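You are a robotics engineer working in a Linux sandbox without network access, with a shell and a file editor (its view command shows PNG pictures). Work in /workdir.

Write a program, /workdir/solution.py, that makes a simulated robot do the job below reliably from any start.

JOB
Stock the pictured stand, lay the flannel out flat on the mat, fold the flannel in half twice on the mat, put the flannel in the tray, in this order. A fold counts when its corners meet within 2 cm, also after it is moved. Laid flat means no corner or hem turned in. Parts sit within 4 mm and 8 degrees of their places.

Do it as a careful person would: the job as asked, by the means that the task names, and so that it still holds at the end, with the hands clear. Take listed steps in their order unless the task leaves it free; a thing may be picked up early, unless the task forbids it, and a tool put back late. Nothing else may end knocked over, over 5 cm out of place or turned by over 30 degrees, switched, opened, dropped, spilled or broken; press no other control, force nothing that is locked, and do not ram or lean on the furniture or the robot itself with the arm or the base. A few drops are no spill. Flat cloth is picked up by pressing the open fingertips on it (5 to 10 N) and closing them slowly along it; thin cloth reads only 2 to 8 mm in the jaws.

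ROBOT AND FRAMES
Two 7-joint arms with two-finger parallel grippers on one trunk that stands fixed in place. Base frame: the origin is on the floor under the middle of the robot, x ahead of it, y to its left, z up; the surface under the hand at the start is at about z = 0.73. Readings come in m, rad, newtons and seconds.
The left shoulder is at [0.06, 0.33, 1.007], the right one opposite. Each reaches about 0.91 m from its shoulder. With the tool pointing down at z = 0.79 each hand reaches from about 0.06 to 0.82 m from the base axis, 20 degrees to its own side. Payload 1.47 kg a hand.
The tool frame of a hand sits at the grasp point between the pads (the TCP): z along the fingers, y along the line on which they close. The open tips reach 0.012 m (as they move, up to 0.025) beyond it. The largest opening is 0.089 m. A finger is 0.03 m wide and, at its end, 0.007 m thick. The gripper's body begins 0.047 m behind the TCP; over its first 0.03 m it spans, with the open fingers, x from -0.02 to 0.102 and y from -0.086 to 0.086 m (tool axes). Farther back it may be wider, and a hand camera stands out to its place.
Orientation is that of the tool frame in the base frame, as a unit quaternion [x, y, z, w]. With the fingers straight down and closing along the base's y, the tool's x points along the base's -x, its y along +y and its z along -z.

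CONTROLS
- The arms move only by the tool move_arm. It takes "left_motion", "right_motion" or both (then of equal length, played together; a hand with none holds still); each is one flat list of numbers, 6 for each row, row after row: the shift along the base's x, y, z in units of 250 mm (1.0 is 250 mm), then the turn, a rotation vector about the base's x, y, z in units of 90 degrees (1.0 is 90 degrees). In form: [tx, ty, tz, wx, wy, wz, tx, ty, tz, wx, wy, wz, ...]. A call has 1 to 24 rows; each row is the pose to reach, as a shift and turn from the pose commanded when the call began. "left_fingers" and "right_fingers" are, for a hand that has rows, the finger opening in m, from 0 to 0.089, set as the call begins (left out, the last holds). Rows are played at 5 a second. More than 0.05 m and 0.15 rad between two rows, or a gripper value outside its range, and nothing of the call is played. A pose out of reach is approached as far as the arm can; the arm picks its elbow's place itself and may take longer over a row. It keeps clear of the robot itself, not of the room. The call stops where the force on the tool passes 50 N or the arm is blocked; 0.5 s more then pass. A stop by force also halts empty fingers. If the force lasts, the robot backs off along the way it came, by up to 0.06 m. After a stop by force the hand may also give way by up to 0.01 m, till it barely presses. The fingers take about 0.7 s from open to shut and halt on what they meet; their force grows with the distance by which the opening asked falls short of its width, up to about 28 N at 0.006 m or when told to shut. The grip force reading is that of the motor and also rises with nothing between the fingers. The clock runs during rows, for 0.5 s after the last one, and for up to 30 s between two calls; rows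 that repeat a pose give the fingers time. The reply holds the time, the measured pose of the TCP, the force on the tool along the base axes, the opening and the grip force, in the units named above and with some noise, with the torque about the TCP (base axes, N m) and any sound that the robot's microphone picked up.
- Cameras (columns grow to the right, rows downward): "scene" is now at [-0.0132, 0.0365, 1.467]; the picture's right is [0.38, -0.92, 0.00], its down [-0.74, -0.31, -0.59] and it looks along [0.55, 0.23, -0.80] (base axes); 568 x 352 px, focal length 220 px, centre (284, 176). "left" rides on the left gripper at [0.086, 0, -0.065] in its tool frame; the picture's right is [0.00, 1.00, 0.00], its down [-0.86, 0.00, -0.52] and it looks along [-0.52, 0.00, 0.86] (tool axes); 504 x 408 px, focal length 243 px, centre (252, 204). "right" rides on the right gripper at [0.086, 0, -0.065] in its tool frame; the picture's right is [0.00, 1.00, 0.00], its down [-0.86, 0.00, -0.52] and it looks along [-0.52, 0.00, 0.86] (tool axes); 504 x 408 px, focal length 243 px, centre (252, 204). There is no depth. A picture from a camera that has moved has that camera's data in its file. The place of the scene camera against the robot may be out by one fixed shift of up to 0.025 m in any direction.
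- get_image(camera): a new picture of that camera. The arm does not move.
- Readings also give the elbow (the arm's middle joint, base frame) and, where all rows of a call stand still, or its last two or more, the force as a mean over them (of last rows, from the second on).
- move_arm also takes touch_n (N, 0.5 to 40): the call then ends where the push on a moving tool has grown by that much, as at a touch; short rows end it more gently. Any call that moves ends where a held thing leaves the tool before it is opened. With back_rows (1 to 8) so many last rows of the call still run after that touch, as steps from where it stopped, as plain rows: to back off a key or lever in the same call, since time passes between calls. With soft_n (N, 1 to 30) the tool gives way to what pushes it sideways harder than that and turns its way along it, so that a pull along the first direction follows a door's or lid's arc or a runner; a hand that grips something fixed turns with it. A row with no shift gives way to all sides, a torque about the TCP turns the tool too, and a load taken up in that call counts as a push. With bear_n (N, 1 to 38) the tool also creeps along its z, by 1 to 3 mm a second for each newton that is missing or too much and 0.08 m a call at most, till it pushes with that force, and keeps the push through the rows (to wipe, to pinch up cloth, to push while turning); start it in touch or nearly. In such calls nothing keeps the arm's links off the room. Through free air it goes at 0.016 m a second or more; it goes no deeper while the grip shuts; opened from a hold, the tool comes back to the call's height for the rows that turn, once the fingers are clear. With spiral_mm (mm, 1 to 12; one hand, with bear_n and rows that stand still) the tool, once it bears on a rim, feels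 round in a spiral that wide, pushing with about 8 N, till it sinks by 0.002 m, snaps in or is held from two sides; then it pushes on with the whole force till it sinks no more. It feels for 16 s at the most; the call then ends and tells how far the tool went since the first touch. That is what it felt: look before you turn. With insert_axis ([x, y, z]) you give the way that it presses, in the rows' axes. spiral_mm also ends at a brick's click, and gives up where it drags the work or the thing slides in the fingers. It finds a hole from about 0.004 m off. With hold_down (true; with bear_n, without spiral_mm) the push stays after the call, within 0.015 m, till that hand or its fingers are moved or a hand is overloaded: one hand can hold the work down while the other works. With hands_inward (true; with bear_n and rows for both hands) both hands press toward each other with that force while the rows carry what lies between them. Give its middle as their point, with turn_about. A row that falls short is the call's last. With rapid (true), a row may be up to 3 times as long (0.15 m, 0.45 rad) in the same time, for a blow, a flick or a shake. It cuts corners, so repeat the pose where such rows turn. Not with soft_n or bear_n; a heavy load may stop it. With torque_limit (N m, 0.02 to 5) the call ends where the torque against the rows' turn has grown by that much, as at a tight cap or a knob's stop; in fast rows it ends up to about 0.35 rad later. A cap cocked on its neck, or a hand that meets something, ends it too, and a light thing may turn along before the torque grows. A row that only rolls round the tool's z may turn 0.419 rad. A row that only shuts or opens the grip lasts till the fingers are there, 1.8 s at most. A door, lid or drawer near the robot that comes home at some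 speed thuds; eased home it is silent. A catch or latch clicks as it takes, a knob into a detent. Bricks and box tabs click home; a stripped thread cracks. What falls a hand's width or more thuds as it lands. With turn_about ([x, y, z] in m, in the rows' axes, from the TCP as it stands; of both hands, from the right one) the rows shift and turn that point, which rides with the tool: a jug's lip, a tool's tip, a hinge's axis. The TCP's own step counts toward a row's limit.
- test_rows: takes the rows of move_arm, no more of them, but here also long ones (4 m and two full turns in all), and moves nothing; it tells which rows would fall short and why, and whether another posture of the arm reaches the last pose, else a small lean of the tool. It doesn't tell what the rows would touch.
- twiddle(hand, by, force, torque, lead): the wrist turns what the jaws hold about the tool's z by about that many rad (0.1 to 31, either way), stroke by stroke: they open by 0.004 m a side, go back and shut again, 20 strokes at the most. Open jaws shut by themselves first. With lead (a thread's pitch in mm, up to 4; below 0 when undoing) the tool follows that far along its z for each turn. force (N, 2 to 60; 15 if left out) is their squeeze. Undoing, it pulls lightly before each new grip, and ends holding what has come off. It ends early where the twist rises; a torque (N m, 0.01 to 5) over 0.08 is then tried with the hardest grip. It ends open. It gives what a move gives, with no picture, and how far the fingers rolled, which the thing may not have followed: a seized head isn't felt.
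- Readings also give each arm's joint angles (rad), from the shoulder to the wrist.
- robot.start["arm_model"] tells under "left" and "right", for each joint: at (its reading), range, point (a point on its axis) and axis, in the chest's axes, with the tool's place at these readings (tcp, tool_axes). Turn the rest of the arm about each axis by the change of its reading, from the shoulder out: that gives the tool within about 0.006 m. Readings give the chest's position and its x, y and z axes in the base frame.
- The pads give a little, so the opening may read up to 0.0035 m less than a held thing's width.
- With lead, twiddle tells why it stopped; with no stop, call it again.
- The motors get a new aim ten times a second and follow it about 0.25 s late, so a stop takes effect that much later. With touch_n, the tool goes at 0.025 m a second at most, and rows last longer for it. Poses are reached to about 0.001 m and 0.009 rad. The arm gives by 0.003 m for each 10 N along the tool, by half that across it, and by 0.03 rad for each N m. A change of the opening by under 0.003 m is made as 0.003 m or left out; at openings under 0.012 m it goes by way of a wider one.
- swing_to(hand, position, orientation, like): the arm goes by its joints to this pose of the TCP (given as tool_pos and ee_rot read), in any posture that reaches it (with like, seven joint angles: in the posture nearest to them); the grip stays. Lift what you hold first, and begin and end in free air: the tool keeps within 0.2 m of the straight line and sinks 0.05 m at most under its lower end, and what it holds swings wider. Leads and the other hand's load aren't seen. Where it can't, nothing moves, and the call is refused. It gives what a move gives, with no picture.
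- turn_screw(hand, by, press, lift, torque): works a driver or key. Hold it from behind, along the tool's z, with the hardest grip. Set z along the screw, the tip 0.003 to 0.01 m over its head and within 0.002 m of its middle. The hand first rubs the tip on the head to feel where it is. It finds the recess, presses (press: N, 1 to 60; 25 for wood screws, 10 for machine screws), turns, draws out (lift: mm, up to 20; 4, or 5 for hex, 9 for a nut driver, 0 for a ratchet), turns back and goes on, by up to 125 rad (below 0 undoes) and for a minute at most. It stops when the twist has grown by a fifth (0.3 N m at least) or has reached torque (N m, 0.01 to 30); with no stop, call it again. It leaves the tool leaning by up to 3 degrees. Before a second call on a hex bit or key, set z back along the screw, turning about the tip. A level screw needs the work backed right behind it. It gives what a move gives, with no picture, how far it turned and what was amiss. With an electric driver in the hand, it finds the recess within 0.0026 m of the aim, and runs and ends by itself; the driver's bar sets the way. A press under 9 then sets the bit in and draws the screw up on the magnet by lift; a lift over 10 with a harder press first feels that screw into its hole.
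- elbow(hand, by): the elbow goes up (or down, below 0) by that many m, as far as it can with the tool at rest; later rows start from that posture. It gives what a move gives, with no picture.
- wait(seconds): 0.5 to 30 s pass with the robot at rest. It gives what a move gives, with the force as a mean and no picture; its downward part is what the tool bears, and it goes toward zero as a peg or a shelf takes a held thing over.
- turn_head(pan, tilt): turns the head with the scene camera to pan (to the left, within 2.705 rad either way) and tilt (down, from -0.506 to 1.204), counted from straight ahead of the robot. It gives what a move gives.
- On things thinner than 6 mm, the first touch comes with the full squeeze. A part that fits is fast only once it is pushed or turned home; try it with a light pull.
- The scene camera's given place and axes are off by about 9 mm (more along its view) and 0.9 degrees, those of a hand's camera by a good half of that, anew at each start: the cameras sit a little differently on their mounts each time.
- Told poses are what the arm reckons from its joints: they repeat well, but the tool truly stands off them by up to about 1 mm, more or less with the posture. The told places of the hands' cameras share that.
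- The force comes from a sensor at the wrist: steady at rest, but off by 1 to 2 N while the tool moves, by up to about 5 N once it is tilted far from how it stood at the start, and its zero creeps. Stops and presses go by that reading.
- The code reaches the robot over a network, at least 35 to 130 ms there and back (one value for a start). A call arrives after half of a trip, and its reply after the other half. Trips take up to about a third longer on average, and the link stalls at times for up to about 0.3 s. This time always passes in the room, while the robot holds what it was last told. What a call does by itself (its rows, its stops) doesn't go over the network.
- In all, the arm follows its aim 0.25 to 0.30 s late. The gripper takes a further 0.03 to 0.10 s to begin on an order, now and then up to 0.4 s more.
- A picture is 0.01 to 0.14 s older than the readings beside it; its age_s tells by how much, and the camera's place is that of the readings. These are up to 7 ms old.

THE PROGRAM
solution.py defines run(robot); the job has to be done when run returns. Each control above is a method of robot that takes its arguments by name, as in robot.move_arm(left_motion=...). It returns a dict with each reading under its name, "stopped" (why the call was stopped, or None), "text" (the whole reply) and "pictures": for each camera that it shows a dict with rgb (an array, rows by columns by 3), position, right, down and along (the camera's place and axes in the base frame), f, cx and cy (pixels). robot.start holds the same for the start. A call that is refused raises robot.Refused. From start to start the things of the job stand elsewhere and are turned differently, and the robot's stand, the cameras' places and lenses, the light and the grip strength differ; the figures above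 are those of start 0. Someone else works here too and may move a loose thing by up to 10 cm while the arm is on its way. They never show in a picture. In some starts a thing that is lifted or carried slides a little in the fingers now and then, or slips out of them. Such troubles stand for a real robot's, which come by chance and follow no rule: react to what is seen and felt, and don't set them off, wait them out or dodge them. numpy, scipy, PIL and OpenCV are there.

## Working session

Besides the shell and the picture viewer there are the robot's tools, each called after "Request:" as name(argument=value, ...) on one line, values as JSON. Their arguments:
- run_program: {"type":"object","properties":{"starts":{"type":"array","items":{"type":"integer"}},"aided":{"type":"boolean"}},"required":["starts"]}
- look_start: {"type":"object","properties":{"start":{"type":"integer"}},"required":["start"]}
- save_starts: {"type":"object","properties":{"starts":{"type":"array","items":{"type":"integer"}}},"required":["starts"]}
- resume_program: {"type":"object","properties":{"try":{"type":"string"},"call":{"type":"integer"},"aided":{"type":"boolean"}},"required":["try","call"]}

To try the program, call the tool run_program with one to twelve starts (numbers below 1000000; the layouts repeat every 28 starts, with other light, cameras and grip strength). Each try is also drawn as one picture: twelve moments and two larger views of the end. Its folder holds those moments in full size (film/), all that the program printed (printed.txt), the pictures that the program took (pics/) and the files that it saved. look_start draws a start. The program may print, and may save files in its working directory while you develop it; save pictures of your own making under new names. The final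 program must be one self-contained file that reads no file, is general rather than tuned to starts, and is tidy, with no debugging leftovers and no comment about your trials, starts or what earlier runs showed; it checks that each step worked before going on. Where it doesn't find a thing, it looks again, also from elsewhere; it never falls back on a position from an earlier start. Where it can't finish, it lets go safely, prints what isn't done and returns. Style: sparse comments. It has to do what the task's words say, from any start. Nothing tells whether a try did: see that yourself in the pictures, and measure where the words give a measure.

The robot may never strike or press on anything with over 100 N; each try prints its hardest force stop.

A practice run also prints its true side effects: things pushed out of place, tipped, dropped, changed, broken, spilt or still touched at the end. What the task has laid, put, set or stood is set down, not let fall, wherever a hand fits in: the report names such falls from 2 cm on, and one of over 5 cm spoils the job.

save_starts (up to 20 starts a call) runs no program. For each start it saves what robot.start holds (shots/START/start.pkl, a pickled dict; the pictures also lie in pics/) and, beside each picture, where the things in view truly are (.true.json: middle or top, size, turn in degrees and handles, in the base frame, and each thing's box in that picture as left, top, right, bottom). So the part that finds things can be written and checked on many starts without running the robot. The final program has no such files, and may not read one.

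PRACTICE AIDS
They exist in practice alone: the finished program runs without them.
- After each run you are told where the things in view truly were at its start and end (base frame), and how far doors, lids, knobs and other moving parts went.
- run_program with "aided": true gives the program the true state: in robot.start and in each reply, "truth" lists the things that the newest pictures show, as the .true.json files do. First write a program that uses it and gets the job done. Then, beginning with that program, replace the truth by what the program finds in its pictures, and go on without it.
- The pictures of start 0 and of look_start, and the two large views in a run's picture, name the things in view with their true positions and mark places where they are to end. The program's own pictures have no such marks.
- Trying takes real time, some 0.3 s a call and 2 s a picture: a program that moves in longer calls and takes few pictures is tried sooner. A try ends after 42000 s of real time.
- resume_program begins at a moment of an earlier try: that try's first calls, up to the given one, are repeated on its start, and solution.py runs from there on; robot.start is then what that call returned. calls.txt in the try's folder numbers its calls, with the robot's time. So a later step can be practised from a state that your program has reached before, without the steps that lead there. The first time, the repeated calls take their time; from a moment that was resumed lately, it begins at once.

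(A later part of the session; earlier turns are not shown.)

```bash
cd /workdir; cat src/20_view.py src/28_bench.py
```

```text
# ---------------------------------------------------------------- pictures

class View:
    """A picture with its camera; mount corrects the told camera (shift and turn in its own axes)."""

    def __init__(self, picture, mount, gap=OPEN):
        self.picture, self.rgb, self.gap = picture, picture["rgb"], gap
        told = np.column_stack([picture["right"], picture["down"], picture["along"]])
        self.eye = picture["position"] + told @ mount[:3]
        self.axes = told @ Rot.from_rotvec(mount[3:]).as_matrix()
        self.f, self.centre = picture["f"], np.array([picture["cx"], picture["cy"]]) - 0.5

    def project(self, points):
        local = (np.asarray(points) - self.eye) @ self.axes
        return self.centre + self.f * local[..., :2] / np.maximum(local[..., 2:], 1e-3)

    def rays(self, pixels):
        flat = (np.asarray(pixels, float) - self.centre) / self.f
        return np.concatenate([flat, np.ones(flat.shape[:-1] + (1,))], -1) @ self.axes.T

    def on_plane(self, pixels, z):
        rays = self.rays(pixels)
        return self.eye + rays * (z - self.eye[2]) / np.minimum(rays[..., 2:], -1e-3)

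    def blank(self, outlines=()):
        """A mask of the picture without its border and without the hulls of these sets of pixels."""
        mask = np.pad(np.ones(np.subtract(self.rgb.shape[:2], 6), np.uint8), 3)
        for pixels in outlines:
            hull = cv2.convexHull(np.clip(pixels, -2000, 2000).round().astype(np.int32))
            cv2.polylines(cv2.fillConvexPoly(mask, hull, 0), [hull], True, 0, 5)
        return mask

    @cached_property
    def mask(self):
        """The pixels that the hand's own fingers leave free."""
        fingers = [(finger_points(self.gap - 0.003, side, tip_reach(self.gap) - 0.002) - CAMERA_MOUNT) @ CAMERA_AXES for side in (-1, 1)]
        mask = self.blank(self.centre + self.f * local[:, :2] / local[:, 2:] for local in fingers)
        mask[int(self.centre[1] + 0.72 * self.f):] = 0
        return mask

    def masked(self, mask):
        view = copy.copy(self)
        view.mask = mask
        return view

    def without(self, things):
        return self.masked(self.mask & self.blank(self.project(thing.hull()) for thing in things))

    def shows(self, pixels):
        cols, rows = (np.clip(pixels[..., k].round(), 0, self.mask.shape[1 - k] - 1).astype(int) for k in (0, 1))
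        return self.mask[rows, cols] > 0

    @cached_property
    def smooth(self):
        return cv2.GaussianBlur(self.rgb.astype(np.float32), (0, 0), 0.6) + 12

    @cached_property
    def tones(self):
        """Brightness, red over green and green over blue, on log scales."""
        red, green, blue = np.log(self.smooth).transpose(2, 0, 1)
        return np.dstack([(red + green + blue) / 3, red - green, green - blue])


def sample(image, pixels):
    pixels = pixels.astype(np.float32)
    return cv2.remap(image, pixels[..., 0], pixels[..., 1], cv2.INTER_LINEAR, borderMode=cv2.BORDER_REPLICATE)


class Plan:
    """A square grid on a level plane, onto which pictures are drawn as seen from above."""

    def __init__(self, middle, size, cell, z=TABLE):
        self.count, self.cell, self.z = int(size / cell), cell, z
        self.corner = np.asarray(middle)[:2] + size / 2
        self.places = self.place(np.indices((self.count, self.count))[::-1].transpose(1, 2, 0))

    def place(self, pixels):
        return self.corner - np.asarray(pixels, float)[..., ::-1] * self.cell

    def pixel(self, places):
        return (self.corner - np.asarray(places)[..., :2])[..., ::-1] / self.cell

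    def draw(self, view, image):
        """The image on this grid, and where the view shows the grid."""
        pixels = view.project(np.dstack([self.places, np.full(self.places.shape[:2], self.z)]))
        return sample(image, pixels), view.shows(pixels)


def grain(plan, view):
    tone, seen = plan.draw(view, view.tones[..., 0])
    fine = cv2.GaussianBlur(tone, (0, 0), 0.8) - cv2.GaussianBlur(tone, (0, 0), 6)
    fine /= np.sqrt(cv2.GaussianBlur(fine ** 2, (0, 0), 8)) + 0.015
    return np.clip(128 + 50 * fine, 0, 255).astype(np.uint8), ndimage.binary_erosion(seen, iterations=10)


def same_spots(first, second):
    """Pixels of two grain pictures that show the same spots."""
    here = cv2.goodFeaturesToTrack(first[0], 150, 0.02, 12, mask=(first[1] & second[1]).astype(np.uint8), blockSize=9)
    if here is None:
        return np.zeros((2, 0, 2))
    there = cv2.calcOpticalFlowPyrLK(first[0], second[0], here, None, winSize=(25, 25), maxLevel=2)[0]
    pairs = [(a, b) for a, b in zip(here[:, 0], there[:, 0]) if norm(a - b) < 15 and np.corrcoef(
        cv2.getRectSubPix(first[0], (25, 25), a).ravel(), cv2.getRectSubPix(second[0], (25, 25), b).ravel())[0, 1] > 0.6]
    return np.reshape(pairs, (-1, 2, 2)).transpose(1, 0, 2)


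def calibrate(pictures, middle):
    """The mount correction with which pictures from all round agree about the table and the board."""
    mount, plan = np.zeros(6), Plan(middle, 0.8, 0.0016)
    for scale in (0.003, 0.001):
        views = [View(picture, mount) for picture in pictures]
        grains = [grain(plan, view) for view in views]
        links = []
        for pair in itertools.combinations(range(len(views)), 2):
            spots = plan.place(same_spots(*(grains[k] for k in pair)))
            links.append([(k, views[k].project(np.insert(places, 2, TABLE, 1))) for k, places in zip(pair, spots)])

        def misfit(guess):
            tried = [View(picture, guess) for picture in pictures]
            low, high = (np.vstack([tried[a].on_plane(pa, z) - tried[b].on_plane(pb, z) for (a, pa), (b, pb) in links])[:, :2]
                         for z in (TABLE, BOARD_TOP))
            return vec(np.where((norm(low) < norm(high))[:, None], low, high).ravel() / scale, guess[:3] / 0.01, guess[3:] / 0.02)

        mount = least_squares(misfit, mount, loss="cauchy", x_scale=0.005).x
    return mount


# ---------------------------------------------------------------- the work bench

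class Bench:
    """What is known to stand on the table, and moves that keep clear of it."""

    def __init__(self, rig):
        self.rig, self.things, self.wall, self.bumps = rig, {}, np.inf, 0

    def __getitem__(self, shape):
        return self.things[shape]

    def note(self, thing):
        self.things[thing.shape] = thing
        return thing

    def room(self, points, skip=(), floor=TABLE + 0.001):
        """How far points keep from all things but those skipped, beyond the berth that each needs."""
        rooms = [thing.distance(points).min() - shape.berth for shape, thing in self.things.items() if shape not in skip and shape is not MAT]
        sill = 0.055 * (points[:, 2] > TABLE + 0.3)
        return min(rooms + [points[:, 2].min() - floor, self.wall - (points[:, 1] + sill).max()])

    def hand_room(self, pose, gap=OPEN, shut_to=None, **options):
        return self.room(pose.point(hand_points(round(gap, 3), round(gap if shut_to is None else shut_to, 3))), **options)

    def support(self, place):
        return BOARD_TOP if self[BOARD].inset(place)[0] > 0 else TABLE

    def route(self, hand, goal, load=None):
        """The lowest clear way up, over and down to a goal; load is a held thing in the tool's frame."""
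        start, gap, skip = self.rig.aim[hand], self.rig.gap(hand), [load.shape] if load else []
        points = np.vstack([hand_points(round(gap, 2), 0)] + ([load.hull()] if load else []))
        middle = start.toward(goal, 0.5)
        inner = Pose(vec(0.38, np.clip(middle.p[1], -0.1, 0.55), 0), middle.yaw)
        for via in ([], [inner]):
            for z in np.arange(TABLE + 0.04, TABLE + 0.3, 0.01):
                way = [pose.at_height(max(z, pose.p[2])) for pose in [start] + via + [goal]]
                steps = [a.toward(b, share) for a, b in zip(way, way[1:]) for share in np.linspace(0, 1, 9)]
                if all(self.room(pose.point(points), skip) > (0.006 if load else 0.015) for pose in steps):
                    return way + [goal]
        return [start.at_height(max(start.p[2], TABLE + 0.2)), goal.at_height(max(goal.p[2], TABLE + 0.2)), goal]

    def travel(self, hand, goal, load=None, fingers=None):
        """Takes a hand to a goal; where the arm's posture is in the way, it swings into a new one up in the air."""
        rig, route = self.rig, self.route(hand, goal, load)
        if not rig.can_play({hand: route}):
            here = rig.aim[hand]
            above = [pose.at_height(max(pose.p[2], TABLE + 0.18)) for pose in (here, goal)]
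            inner = Pose(vec(0.4, np.clip(goal.p[1], -0.1, 0.55), TABLE + 0.2), goal.yaw)
            rig.go(hand, above[0])
            if not rig.swing(hand, inner) or not rig.can_play({hand: self.route(hand, goal, load)}):
                return False
            route = self.route(hand, goal, load)
        arrived = rig.go(hand, *route, step=0.03 if load else 0.045, fingers=fingers, rest=2)
        if not arrived and rig.bumped():
            self.back_off(hand)
        return arrived

    def back_off(self, hand):
        """Frees an arm that has met something: toward the open middle of the table and upright."""
        self.bumps += 1
        here = self.rig.pose(hand)
        away = vec(0.05 * unit(vec(0.42, 0.25) - here.p[:2]), 0.01)
        self.rig.go(hand, Pose(here.p + away, here.yaw, here.lean / 2), step=0.01, rest=2)
        if self.bumps > 4:
            raise Trouble("an arm keeps meeting something")

    def view_of(self, hand, target, height, yaw, slant):
        """A picture of a spot, from the wanted side or the nearest one that is free and in reach."""
        for turn, more in sorted(grid(np.arange(-3, 3.1, 0.3), (0, 0.2, 0.4)), key=lambda pair: abs(pair[0]) + 2 * pair[1]):
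            pose = viewpoint(target, height, yaw + turn, slant + more)
            if within_reach(hand, pose) and self.hand_room(pose) > 0.015 and self.travel(hand, pose, fingers=OPEN):
                break
        return self.rig.look(hand)

    def survey(self):
        """Looks round with both hands, calibrates their cameras and finds everything."""
        rig, pictures = self.rig, {hand: [] for hand in HANDS}
        tours = {"left": [((0.56, 0.56), -0.3, 0.25), ((0.36, 0.58), -0.3, 0.1), ((0.46, 0.6), -1.6, 0.15),
                          ((0.39, 0.58), -3.0, 0.2), ((0.46, 0.6), -4.4, 0.3)],
                 "right": [((0.58, 0.14), 0.15, 0.5), ((0.42, -0.04), -0.3, 0.2), ((0.42, -0.1), -1.6, 0.1),
                           ((0.36, -0.05), -3.0, 0.2), ((0.44, 0.16), -4.4, 0.45)]}
        rig.move({hand: [rig.aim[hand].at_height(max(rig.aim[hand].p[2], TABLE + 0.28))] for hand in HANDS}, fingers=OPEN)
        for stops in zip(*tours.values()):
            rig.move({hand: [viewpoint(target, 0.37, yaw, slant)] for hand, (target, yaw, slant) in zip(tours, stops)}, rest=2)
            for hand in HANDS:
                pictures[hand].append(rig.look(hand).picture)
        rig.move({"left": [Pose((0.4, 0.56, 1.0), -3.0)], "right": [Pose((0.3, -0.22, 1.0), -3.0)]})
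        views = {}
        for hand, middle in (("left", (0.45, 0.5)), ("right", (0.45, 0.0))):
            rig.mount[hand] = calibrate(pictures[hand], middle)
            views[hand] = [View(picture, rig.mount[hand]) for picture in pictures[hand]]
        both = views["left"] + views["right"]
        self.note(find_level(BOARD, views["left"], (0.45, 0.55), np.arange(-0.5, 0.5, 0.03)))
        self.note(find_level(MAT, both, (0.47, 0.2), np.arange(-0.1, 0.11, 0.02)))
        self.note(find_level(TRAY, views["right"], (0.45, -0.08), np.arange(0, PI / 2, 0.04)))
        self.note(find_leaflet(both))
        self.wall = find_wall(views["left"], self[BOARD])
        self.note(find_stand(views["left"], self[BOARD].p + [0.04, 0, 0], 0.66))
        for shape in PARTS:
            self.note(find_part(shape, views["left"], self[BOARD].p, 0.62))
```

```bash
cd /workdir; cat src/40_cloth.py
```

```text
# ---------------------------------------------------------------- the flannel

Tip = namedtuple("Tip", "p index angle ways")
Pinch = namedtuple("Pinch", "hand pose tip end_yaw cost")
SIDE = 0.335
CLOTH_TOP = TABLE + 0.002
PINCH_GAP = 0.036
PINCH_IN = 0.022
PINCH_ALONG = 0.014
LAY_IN = 0.03
FOLD_IN = 0.035
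FOLD_HEIGHT = 0.09
FOLD_TOWARD = False
PACKET_GAP = 0.05
PACKET_IN = 0.025


def purple(view):
    """Above 0 where a pixel has the flannel's colour."""
    _, red, green = view.tones.transpose(2, 0, 1)
    return np.minimum(red - green - 0.4, 3 * np.minimum(-green - 0.1, red + 0.03))


def crossing(first, second):
    """Where the lines through two runs of points cross."""
    normals = [np.linalg.svd(points - points.mean(0))[2][1] for points in (first, second)]
    return np.linalg.lstsq(normals, [normal @ points.mean(0) for normal, points in zip(normals, (first, second))], rcond=None)[0]


class Outline:
    """The flannel's outline on the table as one picture shows it, counter-clockwise."""
    STEP = 0.002

    def __init__(self, view, middle, size=0.9, z=CLOTH_TOP):
        self.view, self.plan = view, Plan(middle, size, 0.0012, z)
        image, seen = self.plan.draw(view, purple(view))
        labels, count = ndimage.label(ndimage.binary_opening((image > 0) & seen, iterations=1))
        sizes = np.bincount(labels.ravel(), minlength=2)[1:]
        self.mask = ndimage.binary_fill_holes(labels == np.argmax(sizes) + 1)
        self.area, self.tips = self.mask.sum() * self.plan.cell ** 2, []
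        self.found = self.whole = self.area > 0.0008
        if self.found:
            self.trace(cv2.distanceTransform(np.pad(seen[1:-1, 1:-1], 1).astype(np.uint8), cv2.DIST_L2, 3) * self.plan.cell)

    def trace(self, margin):
        pixels = max(cv2.findContours(self.mask.astype(np.uint8), cv2.RETR_EXTERNAL, cv2.CHAIN_APPROX_NONE)[0], key=len)[:, 0]
        points = ndimage.gaussian_filter1d(self.plan.place(pixels), 1.0, axis=0, mode="wrap")
        points = points if cv2.contourArea(points.astype(np.float32), True) > 0 else points[::-1]
        run = vec(0, np.cumsum(norm(np.roll(points, -1, 0) - points)))
        self.points = np.column_stack([np.interp(np.arange(0, run[-1], self.STEP), run, vec(column, column[0])) for column in points.T])
        self.inside = self.plan.places[self.mask][::7]
        self.middle = self.inside.mean(0)
        open_view = sample(margin, self.plan.pixel(self.points)[None])[0] > 0.005
        self.whole = open_view.all()
        ahead, behind = (np.roll(self.points, -k, 0) - self.points for k in (14, -14))
        angles = (angle_of(behind.T) - angle_of(ahead.T)) % (2 * PI)
        sharpest = (angles == ndimage.minimum_filter1d(angles, 15, mode="wrap")) & ndimage.minimum_filter1d(open_view, 15, mode="wrap")
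        self.tips = [self.tip_at(index, angles[index]) for index in np.flatnonzero(sharpest & (angles < 2.5))]

    def tip_at(self, index, angle):
        legs = {side: self.points[(index + side * np.arange(3, 18)) % len(self.points)] for side in (1, -1)}
        p, sharp = self.points[index], crossing(*legs.values())
        p = sharp if norm(sharp - p) < 0.005 else p
        return Tip(p, index, angle, {side: unit(leg[6:].mean(0) - p) for side, leg in legs.items()})

    def covers(self, place):
        return sample(self.mask.astype(np.uint8), self.plan.pixel(place)[None, None])[0, 0] > 0

    @cached_property
    def box(self):
        """The corners of the smallest rectangle round the outline, counter-clockwise."""
        corners = cv2.boxPoints(cv2.minAreaRect(self.points.astype(np.float32))).astype(float)
        return corners[np.argsort(angle_of((corners - self.middle).T))]

    @cached_property
    def corners(self):
        return np.array([self.tip_at(np.argmin(norm(self.points - corner)), PI / 2).p for corner in self.box])

    @property
    def sides(self):
        return norm(np.roll(self.corners, -1, 0) - self.corners)

    def is_flat(self):
        diagonals = norm(self.corners[:2] - self.corners[2:])
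        return self.whole and self.area > 0.955 * SIDE ** 2 and self.sides.min() > SIDE - 0.013 and diagonals.min() > 1.414 * SIDE - 0.014

    def hems(self):
        """Pairs of tips that may be the two ends of a hem, the likeliest first, each with a cost."""
        found, count, spread = [], len(self.points), rises(self.area / SIDE ** 2, 0.35, 0.7)
        for a, b in itertools.permutations(self.tips, 2):
            length = norm(b.p - a.p)
            if (b.index - a.index) % count < 0.55 * count and 0.1 < length < SIDE + 0.02:
                outside = np.mean((self.inside - a.p) @ left_of(unit(b.p - a.p)) < -0.004)
                blunt = sum(2 * rises(tip.angle, 1.7, 2.5) + 0.8 * abs(tip.angle - 0.6 - spread) for tip in (a, b))
                found.append((blunt + 14 * outside + abs(SIDE - length) * (4 + 14 * spread) + 25 * max(0, 0.16 - length), a, b))
        return sorted(found, key=lambda hem: hem[0])


def apart(first, second):
    """The room between the two hands at these poses."""
    a, b = (pose.point(hand_points(PINCH_GAP, 0)) for pose in (first, second))
    return cKDTree(a).query(b)[0].min()


def other_hand(hand):
    return HANDS[hand == "left"]


class Folder:
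    """Spreads the flannel, folds it and lays it in the tray."""
    WAITING = {"left": (0.36, 0.5), "right": (0.33, -0.17)}

    def __init__(self, bench):
        self.bench, self.rig = bench, bench.rig
        self.place, self.holding = bench[MAT].p[:2], set()

    # ---- seeing

    def park(self, hand):
        pose = Pose(vec(self.WAITING[hand], TABLE + 0.22), -2.0 if hand == "left" else -1.2)
        if norm(self.rig.aim[hand].p - pose.p) > 0.02:
            self.bench.travel(hand, pose)

    def look(self, height=0.42):
        """The whole outline from above; where it is cut off or missing, the hand looks again from elsewhere."""
        self.park("right")
        mat, place = self.bench[MAT].p[:2], self.place
        for attempt, shift in enumerate([(0, 0), (0, 0), (0.05, -0.15), (-0.1, 0.15), (0.1, 0.1), (-0.1, -0.1)]):
            outline = Outline(self.bench.view_of("left", place, height + 0.02 * attempt, -PI / 2, 0.12), place)
            if outline.whole:
                self.place = outline.middle
                print("outline %.3f" % (outline.area / SIDE ** 2), outline.sides, outline.corners.tolist().__repr__() if 0 else "", cloth_truth())
                return outline
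            place, height = outline.middle if outline.found else mat + shift, 0.42
        raise Trouble("the flannel was not found")

    # ---- planning

    def spot(self):
        """The middle and the yaw of the most open square of the mat."""
        bench, options = self.bench, []
        rim = np.array([vec(place, 0.008) for place in grid(*[np.linspace(-SIDE / 2, SIDE / 2, 13)] * 2) if np.abs(place).max() > 0.149])
        for x, y, yaw in grid(np.arange(-0.055, 0.03, 0.005), np.arange(-0.07, 0.071, 0.005), np.arange(-0.2, 0.21, 0.05)):
            points = turned(yaw).apply(rim) + bench[MAT].p + [x, y, 0]
            rooms = [bench[MAT].inset(points).min() + 0.008] + [bench[shape].distance(points).min() - need for shape, need in
                                                                 ((TRAY, 0), (BOARD, -0.003), (STAND, 0), (LEAFLET, 0.02))]
            strain = max(0, norm(points[:, :2] - SHOULDER["right"][:2]).min() - 0.42) + max(0, points[:, 0].max() - 0.57)
            options.append((sum(np.exp(-np.array(rooms) / 0.012)) + 1.5 * strain + 0.3 * abs(yaw), points[:, :2].mean(0), yaw))
        return min(options, key=lambda option: option[0])[1:]

    def fits(self, hand, pose, gap=PINCH_GAP):
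        return within_reach(hand, pose) and self.bench.hand_room(pose, gap, 0, floor=0) > 0

    def pinch_at(self, tip, side):
        """Where to pinch a tip, and the way that the fingers' width then points into the cloth.

        A flat corner is pinched across the hem that leaves it on the given side, a rolled one across its point."""
        rolled = 1 - rises(tip.angle, 0.9, 1.35)
        way = angle_of(tip.ways[side]) + side * rolled * tip.angle / 2
        inward = PINCH_IN * (1 - rolled) * min(1, np.tan(min(tip.angle, 1.5)) * PINCH_ALONG / PINCH_IN + 0.3)
        return tip.p + heading(way) * (PINCH_ALONG + 0.006 * rolled) + side * inward * left_of(heading(way)), way, rolled

    def pinches(self, hand, tip, side, facing):
        """Ways of pinching a tip; facing is the way (not wrapped) in which its hem will point once it is lifted."""
        place, way, rolled = self.pinch_at(tip, side)
        for twist, flip in grid((0, 0.35 * side, -0.35 * side, 0.75 * side, 1.2 * side), (0, PI)):
            pose = Pose.by_point(vec(place, CLOTH_TOP), wrap(way + twist + flip, azimuth(hand, place) - PI))
            end_yaw = wrap(facing + twist + flip + side * rolled * PI / 4, pose.yaw + wrap(facing - angle_of(tip.ways[side])))
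            if self.fits(hand, pose):
                yield Pinch(hand, pose, (tip, side), end_yaw, 1.2 * abs(twist) + 0.1 * (flip > 0) + 0.12 * abs(end_yaw - pose.yaw))

    def laying(self, spot, end_yaws, spacing):
        """The hands' routes that trail the hanging flannel onto the mat, from its far side toward the robot."""
        (middle, yaw), half = spot, SIDE / 2
        path = [(half - 0.08, 0.3, 0.45), (half + 0.04, 0.3, 0.65), (half + 0.025, 0.255, 0.62), (0.04, 0.14, 0.4),
                (LAY_IN - half + 0.025, 0.028, 0.15), (LAY_IN - half, 0.008, 0.1)]
        return {hand: [Pose.by_point(vec(middle + ahead * heading(yaw) + sign * spacing / 2 * left_of(heading(yaw)), TABLE + up), end_yaws[hand],
                                     lean * heading(yaw)) for ahead, up, lean in path] for hand, sign in zip(HANDS, (1, -1))}

    def choose(self, outline, spot):
        """The best pinches at the two ends of a hem, the sharper tip first."""
        hems = outline.hems()
        best = (hems[0][0] + 2 if hems else 0, None)
        for cost, a, b in hems:
            for first, second in (HANDS, HANDS[::-1]):
                if cost > best[0]:
                    break
                facing = {"left": spot[1] - PI / 2, "right": spot[1] + PI / 2}
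                for pair in itertools.product(self.pinches(first, a, 1, facing[first]), list(self.pinches(second, b, -1, facing[second]))):
                    total = cost + sum(pinch.cost for pinch in pair) + 0.2 * (first == "right") + 3 * (abs(wrap(angle_of(b.p - a.p) - facing[first])) > 1.9)
                    if total < best[0]:
                        routes = self.laying(spot, {pinch.hand: pinch.end_yaw for pinch in pair}, max(0.2, norm(b.p - a.p) - 0.03))
                        if all(wrist_slack(hand, pose) > 0.15 for hand in HANDS for pose in routes[hand]) and apart(*(route[0] for route in routes.values())) > 0.02:
                            best = (total, sorted(pair, key=lambda pinch: pinch.tip[0].angle))
        print("choose", best[0], best[1] and [(p.hand, p.pose.p, p.pose.yaw, p.end_yaw, p.tip[0].angle) for p in best[1]])
        return best[1]

    # ---- handling

    def holds(self, *hands):
        return all(self.rig.gap(hand) > 0.0006 for hand in hands)

    def approach(self, pinch):
        """Goes over a pinch and looks once more. Returns the pose to pinch at, or None if the cloth is no longer there."""
        hand, pose, (tip, side) = pinch.hand, pinch.pose, pinch.tip
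        if not self.bench.travel(hand, pose.moved(0.07 * UP), fingers=PINCH_GAP):
            return None
        near = Outline(self.rig.look(hand), tip.p, 0.2)
        alike = [other for other in near.tips if norm(other.p - tip.p) < 0.035 and other.ways[side] @ tip.ways[side] > 0.7 and other.angle < tip.angle + 0.5]
        if alike:
            seen = min(alike, key=lambda other: norm(other.p - tip.p))
            print("near", hand, (seen.p - tip.p) * 1000, seen.angle - tip.angle)
            shifted = pose.moved(vec(seen.p - tip.p, 0))
            return shifted if self.fits(hand, shifted) else pose
        print("near: no tip", hand, near.covers(pose.p[:2]))
        return pose if near.covers(pose.p[:2]) else None

    def pinch(self, hand, pose, gap=PINCH_GAP, press=6):
        """Presses the open fingertips on the cloth and closes them slowly. Returns whether cloth is between them."""
        rig = self.rig
        rig.go(hand, pose.moved(0.012 * UP), fingers=gap, step=0.02, rest=2)
        rig.go(hand, pose.moved(-0.006 * UP), step=0.003, touch_n=3)
        rig.stay(hand, 1, bear_n=press)
        trace = [rig.pose(hand).p[2], rig.force(hand)[2]]
        for opening in np.linspace(gap, 0.012, int(gap / 0.011) + 1)[1:]:
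            rig.stay(hand, 1, fingers=opening, bear_n=press)
            trace += [rig.pose(hand).p[2], rig.force(hand)[2]]
        rig.stay(hand, 2, fingers=0)
        trace += [rig.pose(hand).p[2], rig.force(hand)[2]]
        rig.go(hand, pose.moved(0.008 * UP), step=0.005, rest=1)
        print("pinch", hand, np.array(trace), rig.gap(hand))
        if self.holds(hand):
            self.holding.add(hand)
        else:
            rig.go(hand, pose.moved(0.04 * UP), fingers=gap)
        return hand in self.holding

    def release(self, ways=None, gap=0.03):
        """Opens the hands and draws them off the cloth, each along its way and up."""
        rig, hands = self.rig, sorted(self.holding)
        if hands:
            rig.stay(hands, 2, fingers=gap)
            ways = {hand: vec(ways[hand], 0) if ways else np.zeros(3) for hand in hands}
            rig.move({hand: [rig.aim[hand].moved(0.02 * ways[hand] + 0.008 * UP), rig.aim[hand].moved(0.035 * ways[hand] + 0.07 * UP)] for hand in hands},
                     step=0.012, rest=1)
        self.holding = set()

    def put_down(self):
        """Lowers whatever cloth the hands still hold onto the mat, trailing it toward the robot, and lets go."""
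        rig, near = self.rig, self.bench[MAT].p[0] - 0.13
        routes = {}
        for hand in self.holding:
            here = rig.pose(hand)
            tips = here.point([0, 0, 0.0255])
            routes[hand] = [Pose.by_point(vec(max(min(near, tips[0]), tips[0] - (tips[2] - TABLE)), tips[1], TABLE + 0.03), here.yaw)]
        if routes:
            rig.move(routes, step=0.025, rest=1)
        self.release()

    def take_hem(self, pair):
        """Pinches one tip, draws it aside if the other hand needs the room, and pinches the other."""
        first, second = pair
        if apart(self.rig.aim[second.hand], first.pose) < 0.1:
            self.park(second.hand)
        pose = self.approach(first)
        if pose is None or not self.pinch(first.hand, pose):
            return False
        away = unit((pose.p - second.pose.p) * [1, 1, 0])
        spots = [Pose.by_point(pose.point([0, 0, 0.0255]) + away * shift + 0.03 * UP * (shift > 0), pose.yaw, -lean * away[:2])
                 for shift, lean in grid(np.arange(0, 0.13, 0.02), (0, 0.3))]
        spot = next((spot for spot in spots if self.fits(first.hand, spot.moved(0.005 * UP), 0) and
                     min(apart(spot, second.pose.moved(up * UP)) for up in (0, 0.07)) > 0.035), None)
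        if spot is None or not self.rig.go(first.hand, spot.moved(0.008 * UP), step=0.02, rest=1):
            return False
        for _ in range(2):
            pose = self.approach(second)
            if pose is not None and self.pinch(second.hand, pose):
                return True
        return False

    def lay(self, pair, spot):
        """Lifts the held hem, draws it taut and lays the flannel on the spot."""
        rig, end_yaws = self.rig, {pinch.hand: pinch.end_yaw for pinch in pair}
        here = {hand: rig.aim[hand] for hand in HANDS}
        tips = [here[hand].point([0, 0, 0.0255]) for hand in HANDS]
        span = (tips[0] - tips[1])[:2]
        spacing = np.clip(norm(span), 0.2, SIDE - 2 * PINCH_ALONG - 0.008)
        top = {hand: route[0] for hand, route in self.laying(spot, end_yaws, spacing).items()}
        turn, routes = wrap(spot[1] + PI / 2 - angle_of(span)), {hand: [] for hand in HANDS}
        for share, rise in ((0, 0.2), (0.15, 0.45), (0.4, 0.7), (0.7, 0.9), (1, 1)):
            between = [here[hand].toward(top[hand], share) for hand in HANDS]
            middle = np.mean([pose.point([0, 0, 0.0255]) for pose in between], 0)[:2]
            across = heading(angle_of(span) + share * turn) * (spacing + (1 - rise) * (norm(span) - spacing)) / 2
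            for hand, pose, sign in zip(HANDS, between, (1, -1)):
                routes[hand].append(Pose.by_point(vec(middle + sign * across, TABLE + 0.3 * rise), pose.yaw, pose.lean))
        if not (rig.move(routes, step=0.035, rest=2) and self.holds(*HANDS)):
            return False
        rig.move({hand: route[:1] for hand, route in self.laying(spot, end_yaws, SIDE - 0.01).items()}, step=0.003, touch_n=2.5)
        print("stretched", spacing, norm(rig.pose("left").p - rig.pose("right").p), rig.force("left"), rig.force("right"), rig.gap("left"), rig.gap("right"))
        spacing = norm(rig.pose("left").p - rig.pose("right").p) - 0.003
        routes = self.laying(spot, end_yaws, spacing)
        if not (rig.move({hand: route[:2] for hand, route in routes.items()}, step=0.025, rest=3) and self.holds(*HANDS)):
            return False
        debug_look(self, "hang")
        if not rig.move({hand: route[2:] for hand, route in routes.items()}, step=0.022, rest=2):
            return False
        debug_look(self, "laid")
        self.release({hand: -heading(spot[1]) for hand in HANDS})
        return True

    def draw_in(self, outline, spot):
        """Drags the flannel by a tip toward the robot's side of the spot, where both hands reach it."""
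        hems, options = outline.hems(), []
        for tip, hand in itertools.product(outline.tips, HANDS):
            goals = [spot[0] + [-0.13, y] for y in (-0.07, 0.07)]
            goal = goals[0] if norm(goals[0] - tip.p) > 0.06 else goals[1]
            pull = unit(goal - tip.p)
            cost = tip.angle - (pull @ unit(tip.p - outline.middle)) - any(tip is end for hem in hems[:1] for end in hem[1:])
            for pinch in itertools.chain(*(self.pinches(hand, tip, side, 0) for side in (1, -1))):
                end = pinch.pose.moved(vec(goal - tip.p, 0.012))
                if self.fits(hand, end):
                    options.append((cost + 0.1 * pinch.cost, pinch, end))
        if not options:
            raise Trouble("the flannel lies where no hand can pinch it")
        _, pinch, end = min(options, key=lambda option: option[0])
        print("draw in", pinch.hand, pinch.pose.p, end.p)
        self.park(other_hand(pinch.hand))
        pose = self.approach(pinch)
        if pose and self.pinch(pinch.hand, pose):
            self.rig.go(pinch.hand, pose.moved(0.03 * UP), end.moved(0.01 * UP), end, step=0.025, rest=1)
            self.release()

    def spread(self):
        for _ in range(6):
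            outline = self.look()
            if outline.is_flat():
                return outline
            spot = self.spot()
            print("spot", spot)
            pair = self.choose(outline, spot)
            if pair is None:
                self.draw_in(outline, spot)
            elif self.take_hem(pair):
                self.lay(pair, spot)
            self.put_down()
        raise Trouble("the flannel could not be laid flat")

    # ---- folding

    def arc(self, start, end, yaw, lean):
        """A hand's route over the fold, low enough not to drag the lower layer."""
        back = unit(start - end)
        return [Pose.by_point(vec(start + (end - start) * share, TABLE + 0.012 + FOLD_HEIGHT * np.sin(PI * share ** 0.85)), yaw, back * lean * share)
                for share in np.linspace(0.04, 1, 13)]

    def fold_plan(self, grips):
        """Pinches and routes for (hand, start, end) grips, with the most lean toward the crease that there is room for."""
        plans = []
        for hand, start, end in grips:
            options = []
            for lean, flip in grid((0.6, 0.45, 0.3, 0.15, 0, -0.15, -0.3), (-PI / 2, PI / 2)):
                pose = Pose.by_point(vec(start, CLOTH_TOP), wrap(angle_of(end - start) + flip, azimuth(hand, start) - PI))
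                route = self.arc(start, end, pose.yaw, lean)
                if self.fits(hand, pose) and all(self.fits(hand, step) for step in route[::3]):
                    options.append((0.6 - lean + 0.03 * abs(pose.yaw - self.rig.aim[hand].yaw), hand, pose, route))
            if not options:
                return None
            plans.append(min(options, key=lambda option: option[0]))
        return plans

    def fold(self, plans):
        rig = self.rig
        for _, hand, pose, _ in plans:
            if not (self.bench.travel(hand, pose.moved(0.05 * UP), fingers=PINCH_GAP) and self.pinch(hand, pose)):
                return False
        if not rig.move({hand: route for _, hand, _, route in plans}, step=0.03, rest=2):
            return False
        debug_look(self, "over")
        self.release({hand: unit((route[-1].point([0, 0, 0.0255]) - pose.p)[:2]) for _, hand, pose, route in plans})
        return True

    def first_fold(self, outline):
        corners = outline.corners
        near = np.argmin(corners[:, 0] + np.roll(corners[:, 0], -1))
        near_left, near_right, far_right, far_left = np.roll(corners, -near, 0)
        ways = [[("left", near_left, far_left, near_right), ("right", near_right, far_right, near_left)],
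                [("left", far_left, near_left, far_right), ("right", far_right, near_right, far_left)]]
        for way in ways[::-1] if FOLD_TOWARD else ways:
            plans = self.fold_plan([(hand, a + unit(b - a) * PINCH_IN + unit(c - a) * PINCH_ALONG, b + unit(a - b) * FOLD_IN + unit(c - a) * PINCH_ALONG)
                                    for hand, a, b, c in way])
            print("fold plan", plans and [(p[0], p[1], p[2].p, p[2].yaw, p[3][-1].lean) for p in plans])
            if plans:
                return self.fold(plans)

    def second_fold(self, outline):
        corners = np.roll(outline.box, -np.argmin(outline.sides), 0)
        ends = [corners[:2].mean(0), corners[2:].mean(0)]
        options = [self.fold_plan([(hand, a + unit(b - a) * PINCH_IN, b + unit(a - b) * FOLD_IN)]) for hand in HANDS for a, b in (ends, ends[::-1])]
        plans = min((plans for plans in options if plans), key=lambda plans: plans[0][0])
        print("fold plan", [(p[0], p[1], p[2].p, p[2].yaw, p[3][-1].lean) for p in plans])
        if plans[0][1] == "right":
            self.park("left")
        return self.fold(plans)
```

```bash
cd /workdir; cat dev/lab.py dev/lab_b.py dev/lab_c.py dev/devtools.py dev/exp_c1.py dev/build.sh
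```

```text
import re
RUN = int(os.path.basename(os.getcwd())[:3])
def lab(robot, source):
    rig = Rig(Spy(robot)); bench = Bench(rig)
    t = open('/workdir/runs/%s/log.txt' % source).read()
    for h, x in zip(HANDS, re.findall(r"array\((\[[^]]*\])\)", t[t.index('wall'):].split('\n')[0])): rig.mount[h] = np.array(eval(x))
    import glob
    T = {}
    for f in sorted(glob.glob('/workdir/runs/%s/p*survey.pkl' % source)): T.update(pickle.load(open(f, 'rb'))['truth'])
    def th(shape, t, dy=0): return Thing(shape, np.array(t.get('centre', t.get('top')), float), turned(np.radians(t['yaw'] + dy)))
    bench.note(th(MAT, T['mat'], 90)); bench.note(th(TRAY, T['tray'])); bench.note(th(LEAFLET, T['leaflet'], 90))
    bench.note(th(BOARD, T['polishing board'], 90)); bench.note(th(STAND, T['polishing stand']))
    bench.wall = bench[MAT].p[1] + 0.6
    print('wall', 0.6, rig.mount)
    return rig, bench
def corners(): return np.array(TRUTH['flannel']['own_corners'])
def snap(rig, tag, hands=HANDS):
    def call():
        for h in hands: rig.look(h)
    call.__code__ = call.__code__.replace(co_name='dbg' + tag)
    call()
    out = []
    for h in hands:
        q = rig.pose(h); tips = q.point([0, 0, .0255]); c = corners(); k = np.argmin(norm(c - tips))
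        out.append('%s c%d d%s z%.1f F%.1f Mx%.2f g%.1f' % (h[0], k, np.round((c[k] - vec(tips[:2], TABLE)) * 1000).astype(int).tolist(), (tips[2] - TABLE) * 1000, rig.force(h)[2],
                   q.rot.inv().apply(rig.now[h + '_moment'])[0], rig.gap(h) * 1000))
    print('%-7s' % tag, ' | '.join(out))
def each(rig, shifts, fingers=None, rest=0, **options):
    """One call with a finger opening for each hand."""
    tracks = rig.tracks({h: [rig.aim[h].moved(np.asarray(s, float))] for h, s in shifts.items()}, options.pop('step', .01), rest)
    call = {h + '_motion': rig.rows(h, t) for h, t in tracks.items()}
    if fingers: call.update({h + '_fingers': float(fingers[h]) for h in shifts})
    rig.now = rig.robot.move_arm(**call, **options)
    for h in shifts: rig.aim[h] = rig.pose(h) if options or rig.now['stopped'] else tracks[h][-1]

Grip = namedtuple("Grip", "hand corner inward along")
def grip_pose(g, depth, gap, outside=True, tilt=0, overlap=.012):
    place = g.corner + g.inward * (depth - gap / 2) + g.along * overlap
    return Pose.by_point(vec(place, CLOTH_TOP), wrap(angle_of(g.along) + (0 if outside else PI), azimuth(g.hand, place) - PI), g.inward * tilt)
def wrench(rig, h): return vec(rig.force(h), rig.now[h + '_moment'])
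def centre(rig, g, free):
    w = wrench(rig, g.hand) - free; f = w[:3]; m = w[3:] - np.cross(rig.pose(g.hand).rot.apply([0, 0, .0255]), f)
    return '%s F%.1f in%.1f al%.1f z%.1f' % (g.hand[0], f[2], 1000 * vec(-m[1], m[0]) @ g.inward / f[2], 1000 * vec(-m[1], m[0]) @ g.along / f[2], 1000 * (rig.pose(g.hand).point([0, 0, .0255])[2] - TABLE))
def corner_near(rig, hand, place, within=.04):
    o = Outline(rig.look(hand), place, .16)
    tips = [t for t in o.tips if norm(t.p - place) < within and t.angle < 2.1]
    p = min(tips, key=lambda t: norm(t.p - place)).p if tips else place
    c = corners(); k = np.argmin(norm(c[:, :2] - p))
    print('  corner', hand, bool(tips), 'moved', np.round((p - place) * 1000), 'true', k, np.round((c[k] - vec(p, TABLE)) * 1000))
    return p
def all_c(rig, tag, hands=HANDS):
    snap(rig, tag, hands); print('       ', cloth_truth())
def pinch2(rig, grips, poses, gap, anchor=1.0, steps=4, press=6, watch=False, sweep=()):
    hands = list(poses)
    rig.move({h: [poses[h].moved(.004 * UP)] for h in hands}, step=.01, rest=2, fingers=gap)
    free = {h: wrench(rig, h) for h in hands}
    rig.stay(hands, 6, bear_n=press); print('  ', [centre(rig, g, free[g.hand]) for g in grips])
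    for t in sweep:
        rig.move({g.hand: [Pose.by_point(rig.aim[g.hand].point([0, 0, .0255]), poses[g.hand].yaw, g.inward * t)] for g in grips}, rest=3, bear_n=press)
        print('  tilt', t, [centre(rig, g, free[g.hand]) for g in grips])
    if watch: snap(rig, 'press', hands)
    for k in range(1, steps + 1):
        each(rig, {g.hand: vec(g.inward * anchor * (gap - .012) / steps / 2, 0) for g in grips}, {h: gap + (.012 - gap) * k / steps for h in hands}, bear_n=press)
        print('  ', [centre(rig, g, free[g.hand]) for g in grips])
        if watch and k >= steps - 1: snap(rig, 'close%d' % (k - steps + 2), hands)
    rig.stay(hands, 2, fingers=0)
    if watch: snap(rig, 'shut', hands)
def fold2h(rig, bench, grips, targets, drag, depth, gap, layers, over=.004, watch=True, outside=(True, True), tilt=0, **pinch):
    poses = {g.hand: grip_pose(g, depth, gap, o, tilt) for g, o in zip(grips, outside)}
    for g in grips[::-1]: print('  travel', g.hand, poses[g.hand].p, poses[g.hand].yaw, bench.travel(g.hand, poses[g.hand].moved(.05 * UP), fingers=gap))
    grips = [g._replace(corner=corner_near(rig, g.hand, g.corner, .025)) for g in grips]
    poses = {g.hand: grip_pose(g, depth, gap, o, tilt) for g, o in zip(grips, outside)}
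    pinch2(rig, grips, poses, gap, watch=watch, **pinch)
    way = unit(sum(b - g.corner for g, b in zip(grips, targets)))
    starts = {h: rig.pose(h).point([0, 0, .0255])[:2] for h in HANDS}
    rig.move({h: [Pose.by_point(vec(starts[h] + way * .005, TABLE + .025), poses[h].yaw)] for h in HANDS}, step=.01, rest=1); all_c(rig, 'lift')
    if min(rig.gap(h) for h in HANDS) < .0008: return False
    ends = {g.hand: b - way * (drag + depth - over) + g.along * .012 for g, b in zip(grips, targets)}
    H = .07 + .01 * layers
    if drag:
        back = drag - .02
        rig.move({h: [Pose.by_point(vec(starts[h] - way * .02, TABLE + .05), poses[h].yaw), Pose.by_point(vec(starts[h] - way * back, TABLE + .06), poses[h].yaw)] for h in HANDS}, step=.025, rest=1)
    rig.move({h: [Pose.by_point(vec(starts[h] + way * (.07 - drag), TABLE + H), poses[h].yaw), Pose.by_point(vec(ends[h] - way * .08, TABLE + H), poses[h].yaw)] for h in HANDS}, step=.025, rest=2)
    targets = [corner_near(rig, g.hand, b - way * drag, .05) for g, b in zip(grips, targets)]
    ends = {g.hand: b - way * (depth - over) + g.along * .012 for g, b in zip(grips, targets)}
    low = .003 + .003 * layers
    rig.move({h: [Pose.by_point(vec(ends[h] - way * a, TABLE + z), poses[h].yaw) for a, z in ((.03, .045), (.008, .02), (0, low + .003))] for h in HANDS}, step=.015, rest=2); all_c(rig, 'over')
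    rig.stay(HANDS, 3, fingers=.028); snap(rig, 'open')
    rig.move({h: [Pose.by_point(vec(ends[h] + way * a, TABLE + z), poses[h].yaw) for a, z in ((.005, low + .002), (depth + .016, low))] for h in HANDS}, step=.006, rest=1); snap(rig, 'push')
    each(rig, {h: (0, 0, .05) for h in HANDS}, rest=2, step=.02); all_c(rig, 'up')
    return True
def box_of(o):
    c = o.box; near = np.argmin(c[:, 0] + np.roll(c[:, 0], -1))
    return np.roll(c, -near, 0)   # near left, near right, far right, far left
def G(hand, a, b, c): return Grip(hand, a, unit(b - a), unit(c - a))

def run(robot):
    rig, bench = lab(robot, '010_start89'); f = Folder(bench)
    rig.look('left'); c = corners()[:, :2]; print(cloth_truth())
    nl, nr, fr, fl = c[3], c[0], c[1], c[2]
    if not fold2h(rig, bench, [G('left', fr, fl, nr), G('right', nr, nl, fr)], [fl, nl], .14, .034, .044, 1, tilt=.02): return
    o = f.look(.33); nl, nr, fr, fl = box_of(o); print(np.round(box_of(o), 3).tolist())
    f.park('left'); print('MARK', rig.robot.n)
    if not fold2h(rig, bench, [G('left', nl, fl, nr), G('right', nr, fr, nl)], [fl, fr], 0, .04, .05, 2, tilt=.05): return
    f.park('left'); o = f.look(.25)

def run(robot):
    rig, bench = lab(robot, '010_start89'); f = Folder(bench)
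    o = Outline(rig.look('left'), (.55, .16), z=.735); nl, nr, fr, fl = box_of(o); print(cloth_truth(), np.round(box_of(o), 3).tolist())
    f.park('left')
    depth, gap, tilt, two = {17: (.036, .048, .08, False), 18: (.036, .048, .08, True)}.get(RUN)
    if two: grips = [G('left', nl, fl, nr), G('right', nr, fr, nl)]
    else: grips = [Grip('right', (nl + nr) / 2 + .012 * unit(nl - nr), unit(fl - nl), unit(nr - nl))]
    poses = {g.hand: grip_pose(g, depth, gap, True, tilt) for g in grips}; hands = list(poses)
    for g in grips[::-1]: print('  travel', g.hand, poses[g.hand].p, poses[g.hand].yaw, bench.travel(g.hand, poses[g.hand].moved(.05 * UP), fingers=gap))
    snap(rig, 'above', hands)
    poses = {h: p.moved(.006 * UP) for h, p in poses.items()}
    pinch2(rig, grips, poses, gap, watch=True)
    tips = {h: rig.pose(h).point([0, 0, .0255])[:2] for h in hands}; mid = np.mean(list(tips.values()), 0); way = unit(fl - nl)
    th = wrap(bench[TRAY].yaw, -.3, PI / 2); turn = th - angle_of(way); u = heading(th); L = .168 - depth
    def at(place, z, share):
        return {h: Pose.by_point(vec(place + turned(turn * share).apply(vec(tips[h] - mid, 0))[:2], TABLE + z), poses[h].yaw + turn * share) for h in hands}
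    def go(stops, **k):
        stops = [at(*s) for s in stops]; return rig.move({h: [s[h] for s in stops] for h in hands}, **k)
    go([(mid + .005 * way, .03, 0)], step=.01, rest=1); all_c(rig, 'lift', hands)
    go([(mid + .03 * way, .08, 0), (mid + .08 * way, .14, 0), (mid + .1 * way, .195, 0)], step=.02, rest=3); all_c(rig, 'hang', hands)
    c = bench[TRAY].p[:2]
    go([(c + .085 * u, .195, 1), (c + .09 * u, .004 + L + .01, 1)], step=.025, rest=3); all_c(rig, 'there', hands)
    go([(c + a * u, .004 + z, 1) for a, z in ((.072, L - .008), (.03, L * .68), (-.02, L * .33), (.084 - L + .004, .022), (.084 - L, .012))], step=.015, rest=2); all_c(rig, 'over', hands)
    rig.stay(hands, 3, fingers=.022); snap(rig, 'open', hands)
    go([(c + (.084 - L - .034) * u, .004 + .013, 1)], step=.006, rest=1); snap(rig, 'push', hands)
    go([(c + (.084 - L - .034) * u, .07, 1)], step=.02, rest=2); all_c(rig, 'up', hands)
    f.park('left'); bench.view_of('right', c, .25, -PI / 2, .12); print(cloth_truth())
# ---- development only
import builtins, os, pickle, time
np.set_printoptions(precision=4, suppress=True, linewidth=200)
START = int(os.getcwd().split('start')[-1].split('_')[0]) if 'start' in os.getcwd() else 0
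_log = open('log.txt', 'w') if 'runs' in os.getcwd() else None
def print(*a):
    builtins.print(*a, file=_log, flush=True)
TRUTH = {}
class Spy:
    """Logs calls and saves pictures."""
    STD = ('tool_pos', 'ee_rot', 'wrist_force', 'moment', 'finger_gap', 'finger_force', 'joint angles', 'elbow:', 'mean force', 'joints allow', 'chest', 'head pan', 'stops so far')
    def __init__(s, robot):
        s.r = robot; s.start = robot.start; s.Refused = robot.Refused; s.n = 0; s.last = robot.start; s.calls = open('trace.txt', 'w')
        TRUTH.update({t['name']: t for t in robot.start.get('truth', [])})
    def __getattr__(s, name):
        def call(**k):
            import sys
            f = sys._getframe(1); chain = []
            while f and len(chain) < 6:
                if f.f_code.co_name not in ('play', 'move', 'go', 'stay', 'look', '<module>', '<dictcomp>', '<listcomp>'): chain.append(f.f_code.co_name)
                if f.f_code.co_name == 'run': break
                f = f.f_back
            r = getattr(s.r, name)(**k); s.n += 1
            TRUTH.update({t['name']: t for t in r.get('truth', [])})
            extra = [l for l in r['text'].split('\n') if not l.startswith('t:') and not any(x in l[:32] for x in s.STD) and l != 'taken']
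            if name == 'get_image':
                p = r['pictures'][k['camera']]
                pickle.dump({**p, 'truth': {t['name']: t for t in r.get('truth', [])}, 'state': {a: b for a, b in s.last.items() if a not in ('pictures', 'truth', 'text')}, 'by': chain}, open('p%03d_%s_%s.pkl' % (s.n, k['camera'], chain[0]), 'wb'))
                line = k['camera']
            elif 't' in r:
                s.last = r
                line = 't=%.1f ' % r['t'] + str({a: b for a, b in k.items() if 'motion' not in a})
                for h in HANDS:
                    if h + '_motion' in k or k.get('hand') == h:
                        line += ' | %s %s F%s g%s/%s J%s' % (h[0], r[h + '_tool_pos'], r.get(h + '_mean force', r[h + '_wrist_force']), r[h + '_finger_gap'], r[h + '_finger_force'], np.round(r[h + '_joint angles'], 1).tolist())
            else: line = ''
            s.calls.write('%d %s %s %s %s\n' % (s.n, '<'.join(chain[:3]), name, line, extra or '')); s.calls.flush()
            if name != 'test_rows' and any(('out of reach' in l or 'passed its limit' in l or 'blocked' in l) for l in extra): print('!!', s.n, chain[:2], str(extra)[:200])
            return r
        return call

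NAMES = {'stand': 'polishing stand', 'tin': 'wax tin', 'lid': 'wax tin lid', 'block': 'buffing block', 'rouge': 'rouge bar', 'board': 'polishing board'}
def against_truth(t):
    T = TRUTH.get(NAMES.get(t.shape.name, t.shape.name))
    if not T: return ''
    return '[%s t%.1f/%d%s]' % (((t.p - T.get('centre', T.get('top'))) * 1000).round(1), np.degrees(t.tilt), T.get('tilt', 0),
                                '' if t.shape.form == 'disc' else ' y%.1f' % wrap(np.degrees(t.yaw) - T['yaw'], 0, 90))
def errors(bench):
    return '\n'.join('%s %.2f %s' % (s.name, t.score, against_truth(t)) for s, t in bench.things.items())
def cloth_truth():
    t = TRUTH.get('flannel')
    if not t: return ''
    return 'open %s top %s own %s' % (t['lies_open'], t['top_z'], ' '.join('%d,%d,%d' % tuple(np.round((np.array(c) - [0, 0, .73]) * 1000)) for c in t['own_corners']))
def debug_look(folder, tag):
    if not TRUTH: return
    def call():
        for h in (sorted(folder.holding) or HANDS): folder.rig.look(h)
    call.__code__ = call.__code__.replace(co_name='dbg' + tag)
    call()
    print(tag, cloth_truth(), [folder.rig.pose(h).point([0, 0, .0255]) for h in sorted(folder.holding)], [folder.rig.gap(h) for h in sorted(folder.holding)])

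def run(robot):
    global PINCH_GAP, PINCH_IN, FOLD_TOWARD, LAY_IN, FOLD_IN
    rig = Rig(Spy(robot)); bench = Bench(rig)
    var = START // 28
    try:
        bench.survey()
        print(errors(bench), '\nwall', bench.wall - bench[MAT].p[1], rig.mount)
        if var == 9:
            Stocker(bench).run()
            rig.go('left', rig.aim['left'].at_height(0.95))
        else:
            PINCH_GAP, PINCH_IN = [(0.036, 0.022), (0.036, 0.012), (0.028, 0.018), (0.046, 0.028)][var % 4]
            FOLD_TOWARD = var >= 4
            f = Folder(bench)
            o = f.spread()
            f.first_fold(o); f.put_down()
            o = f.look(0.36)
            f.second_fold(o); f.put_down()
            f.look(0.25)
        print('DONE', rig.now['t'])
    except Exception:
        import traceback; print(traceback.format_exc())
#!/bin/bash
# build.sh            -> final program;  build.sh exp.py -> dev program
cd /workdir
if [ -z "$1" ]; then cat src/*.py > solution.py; else cat src/*.py dev/devtools.py "$@" > solution.py; fi
python3 -c "import ast;ast.parse(open('solution.py').read())"
```

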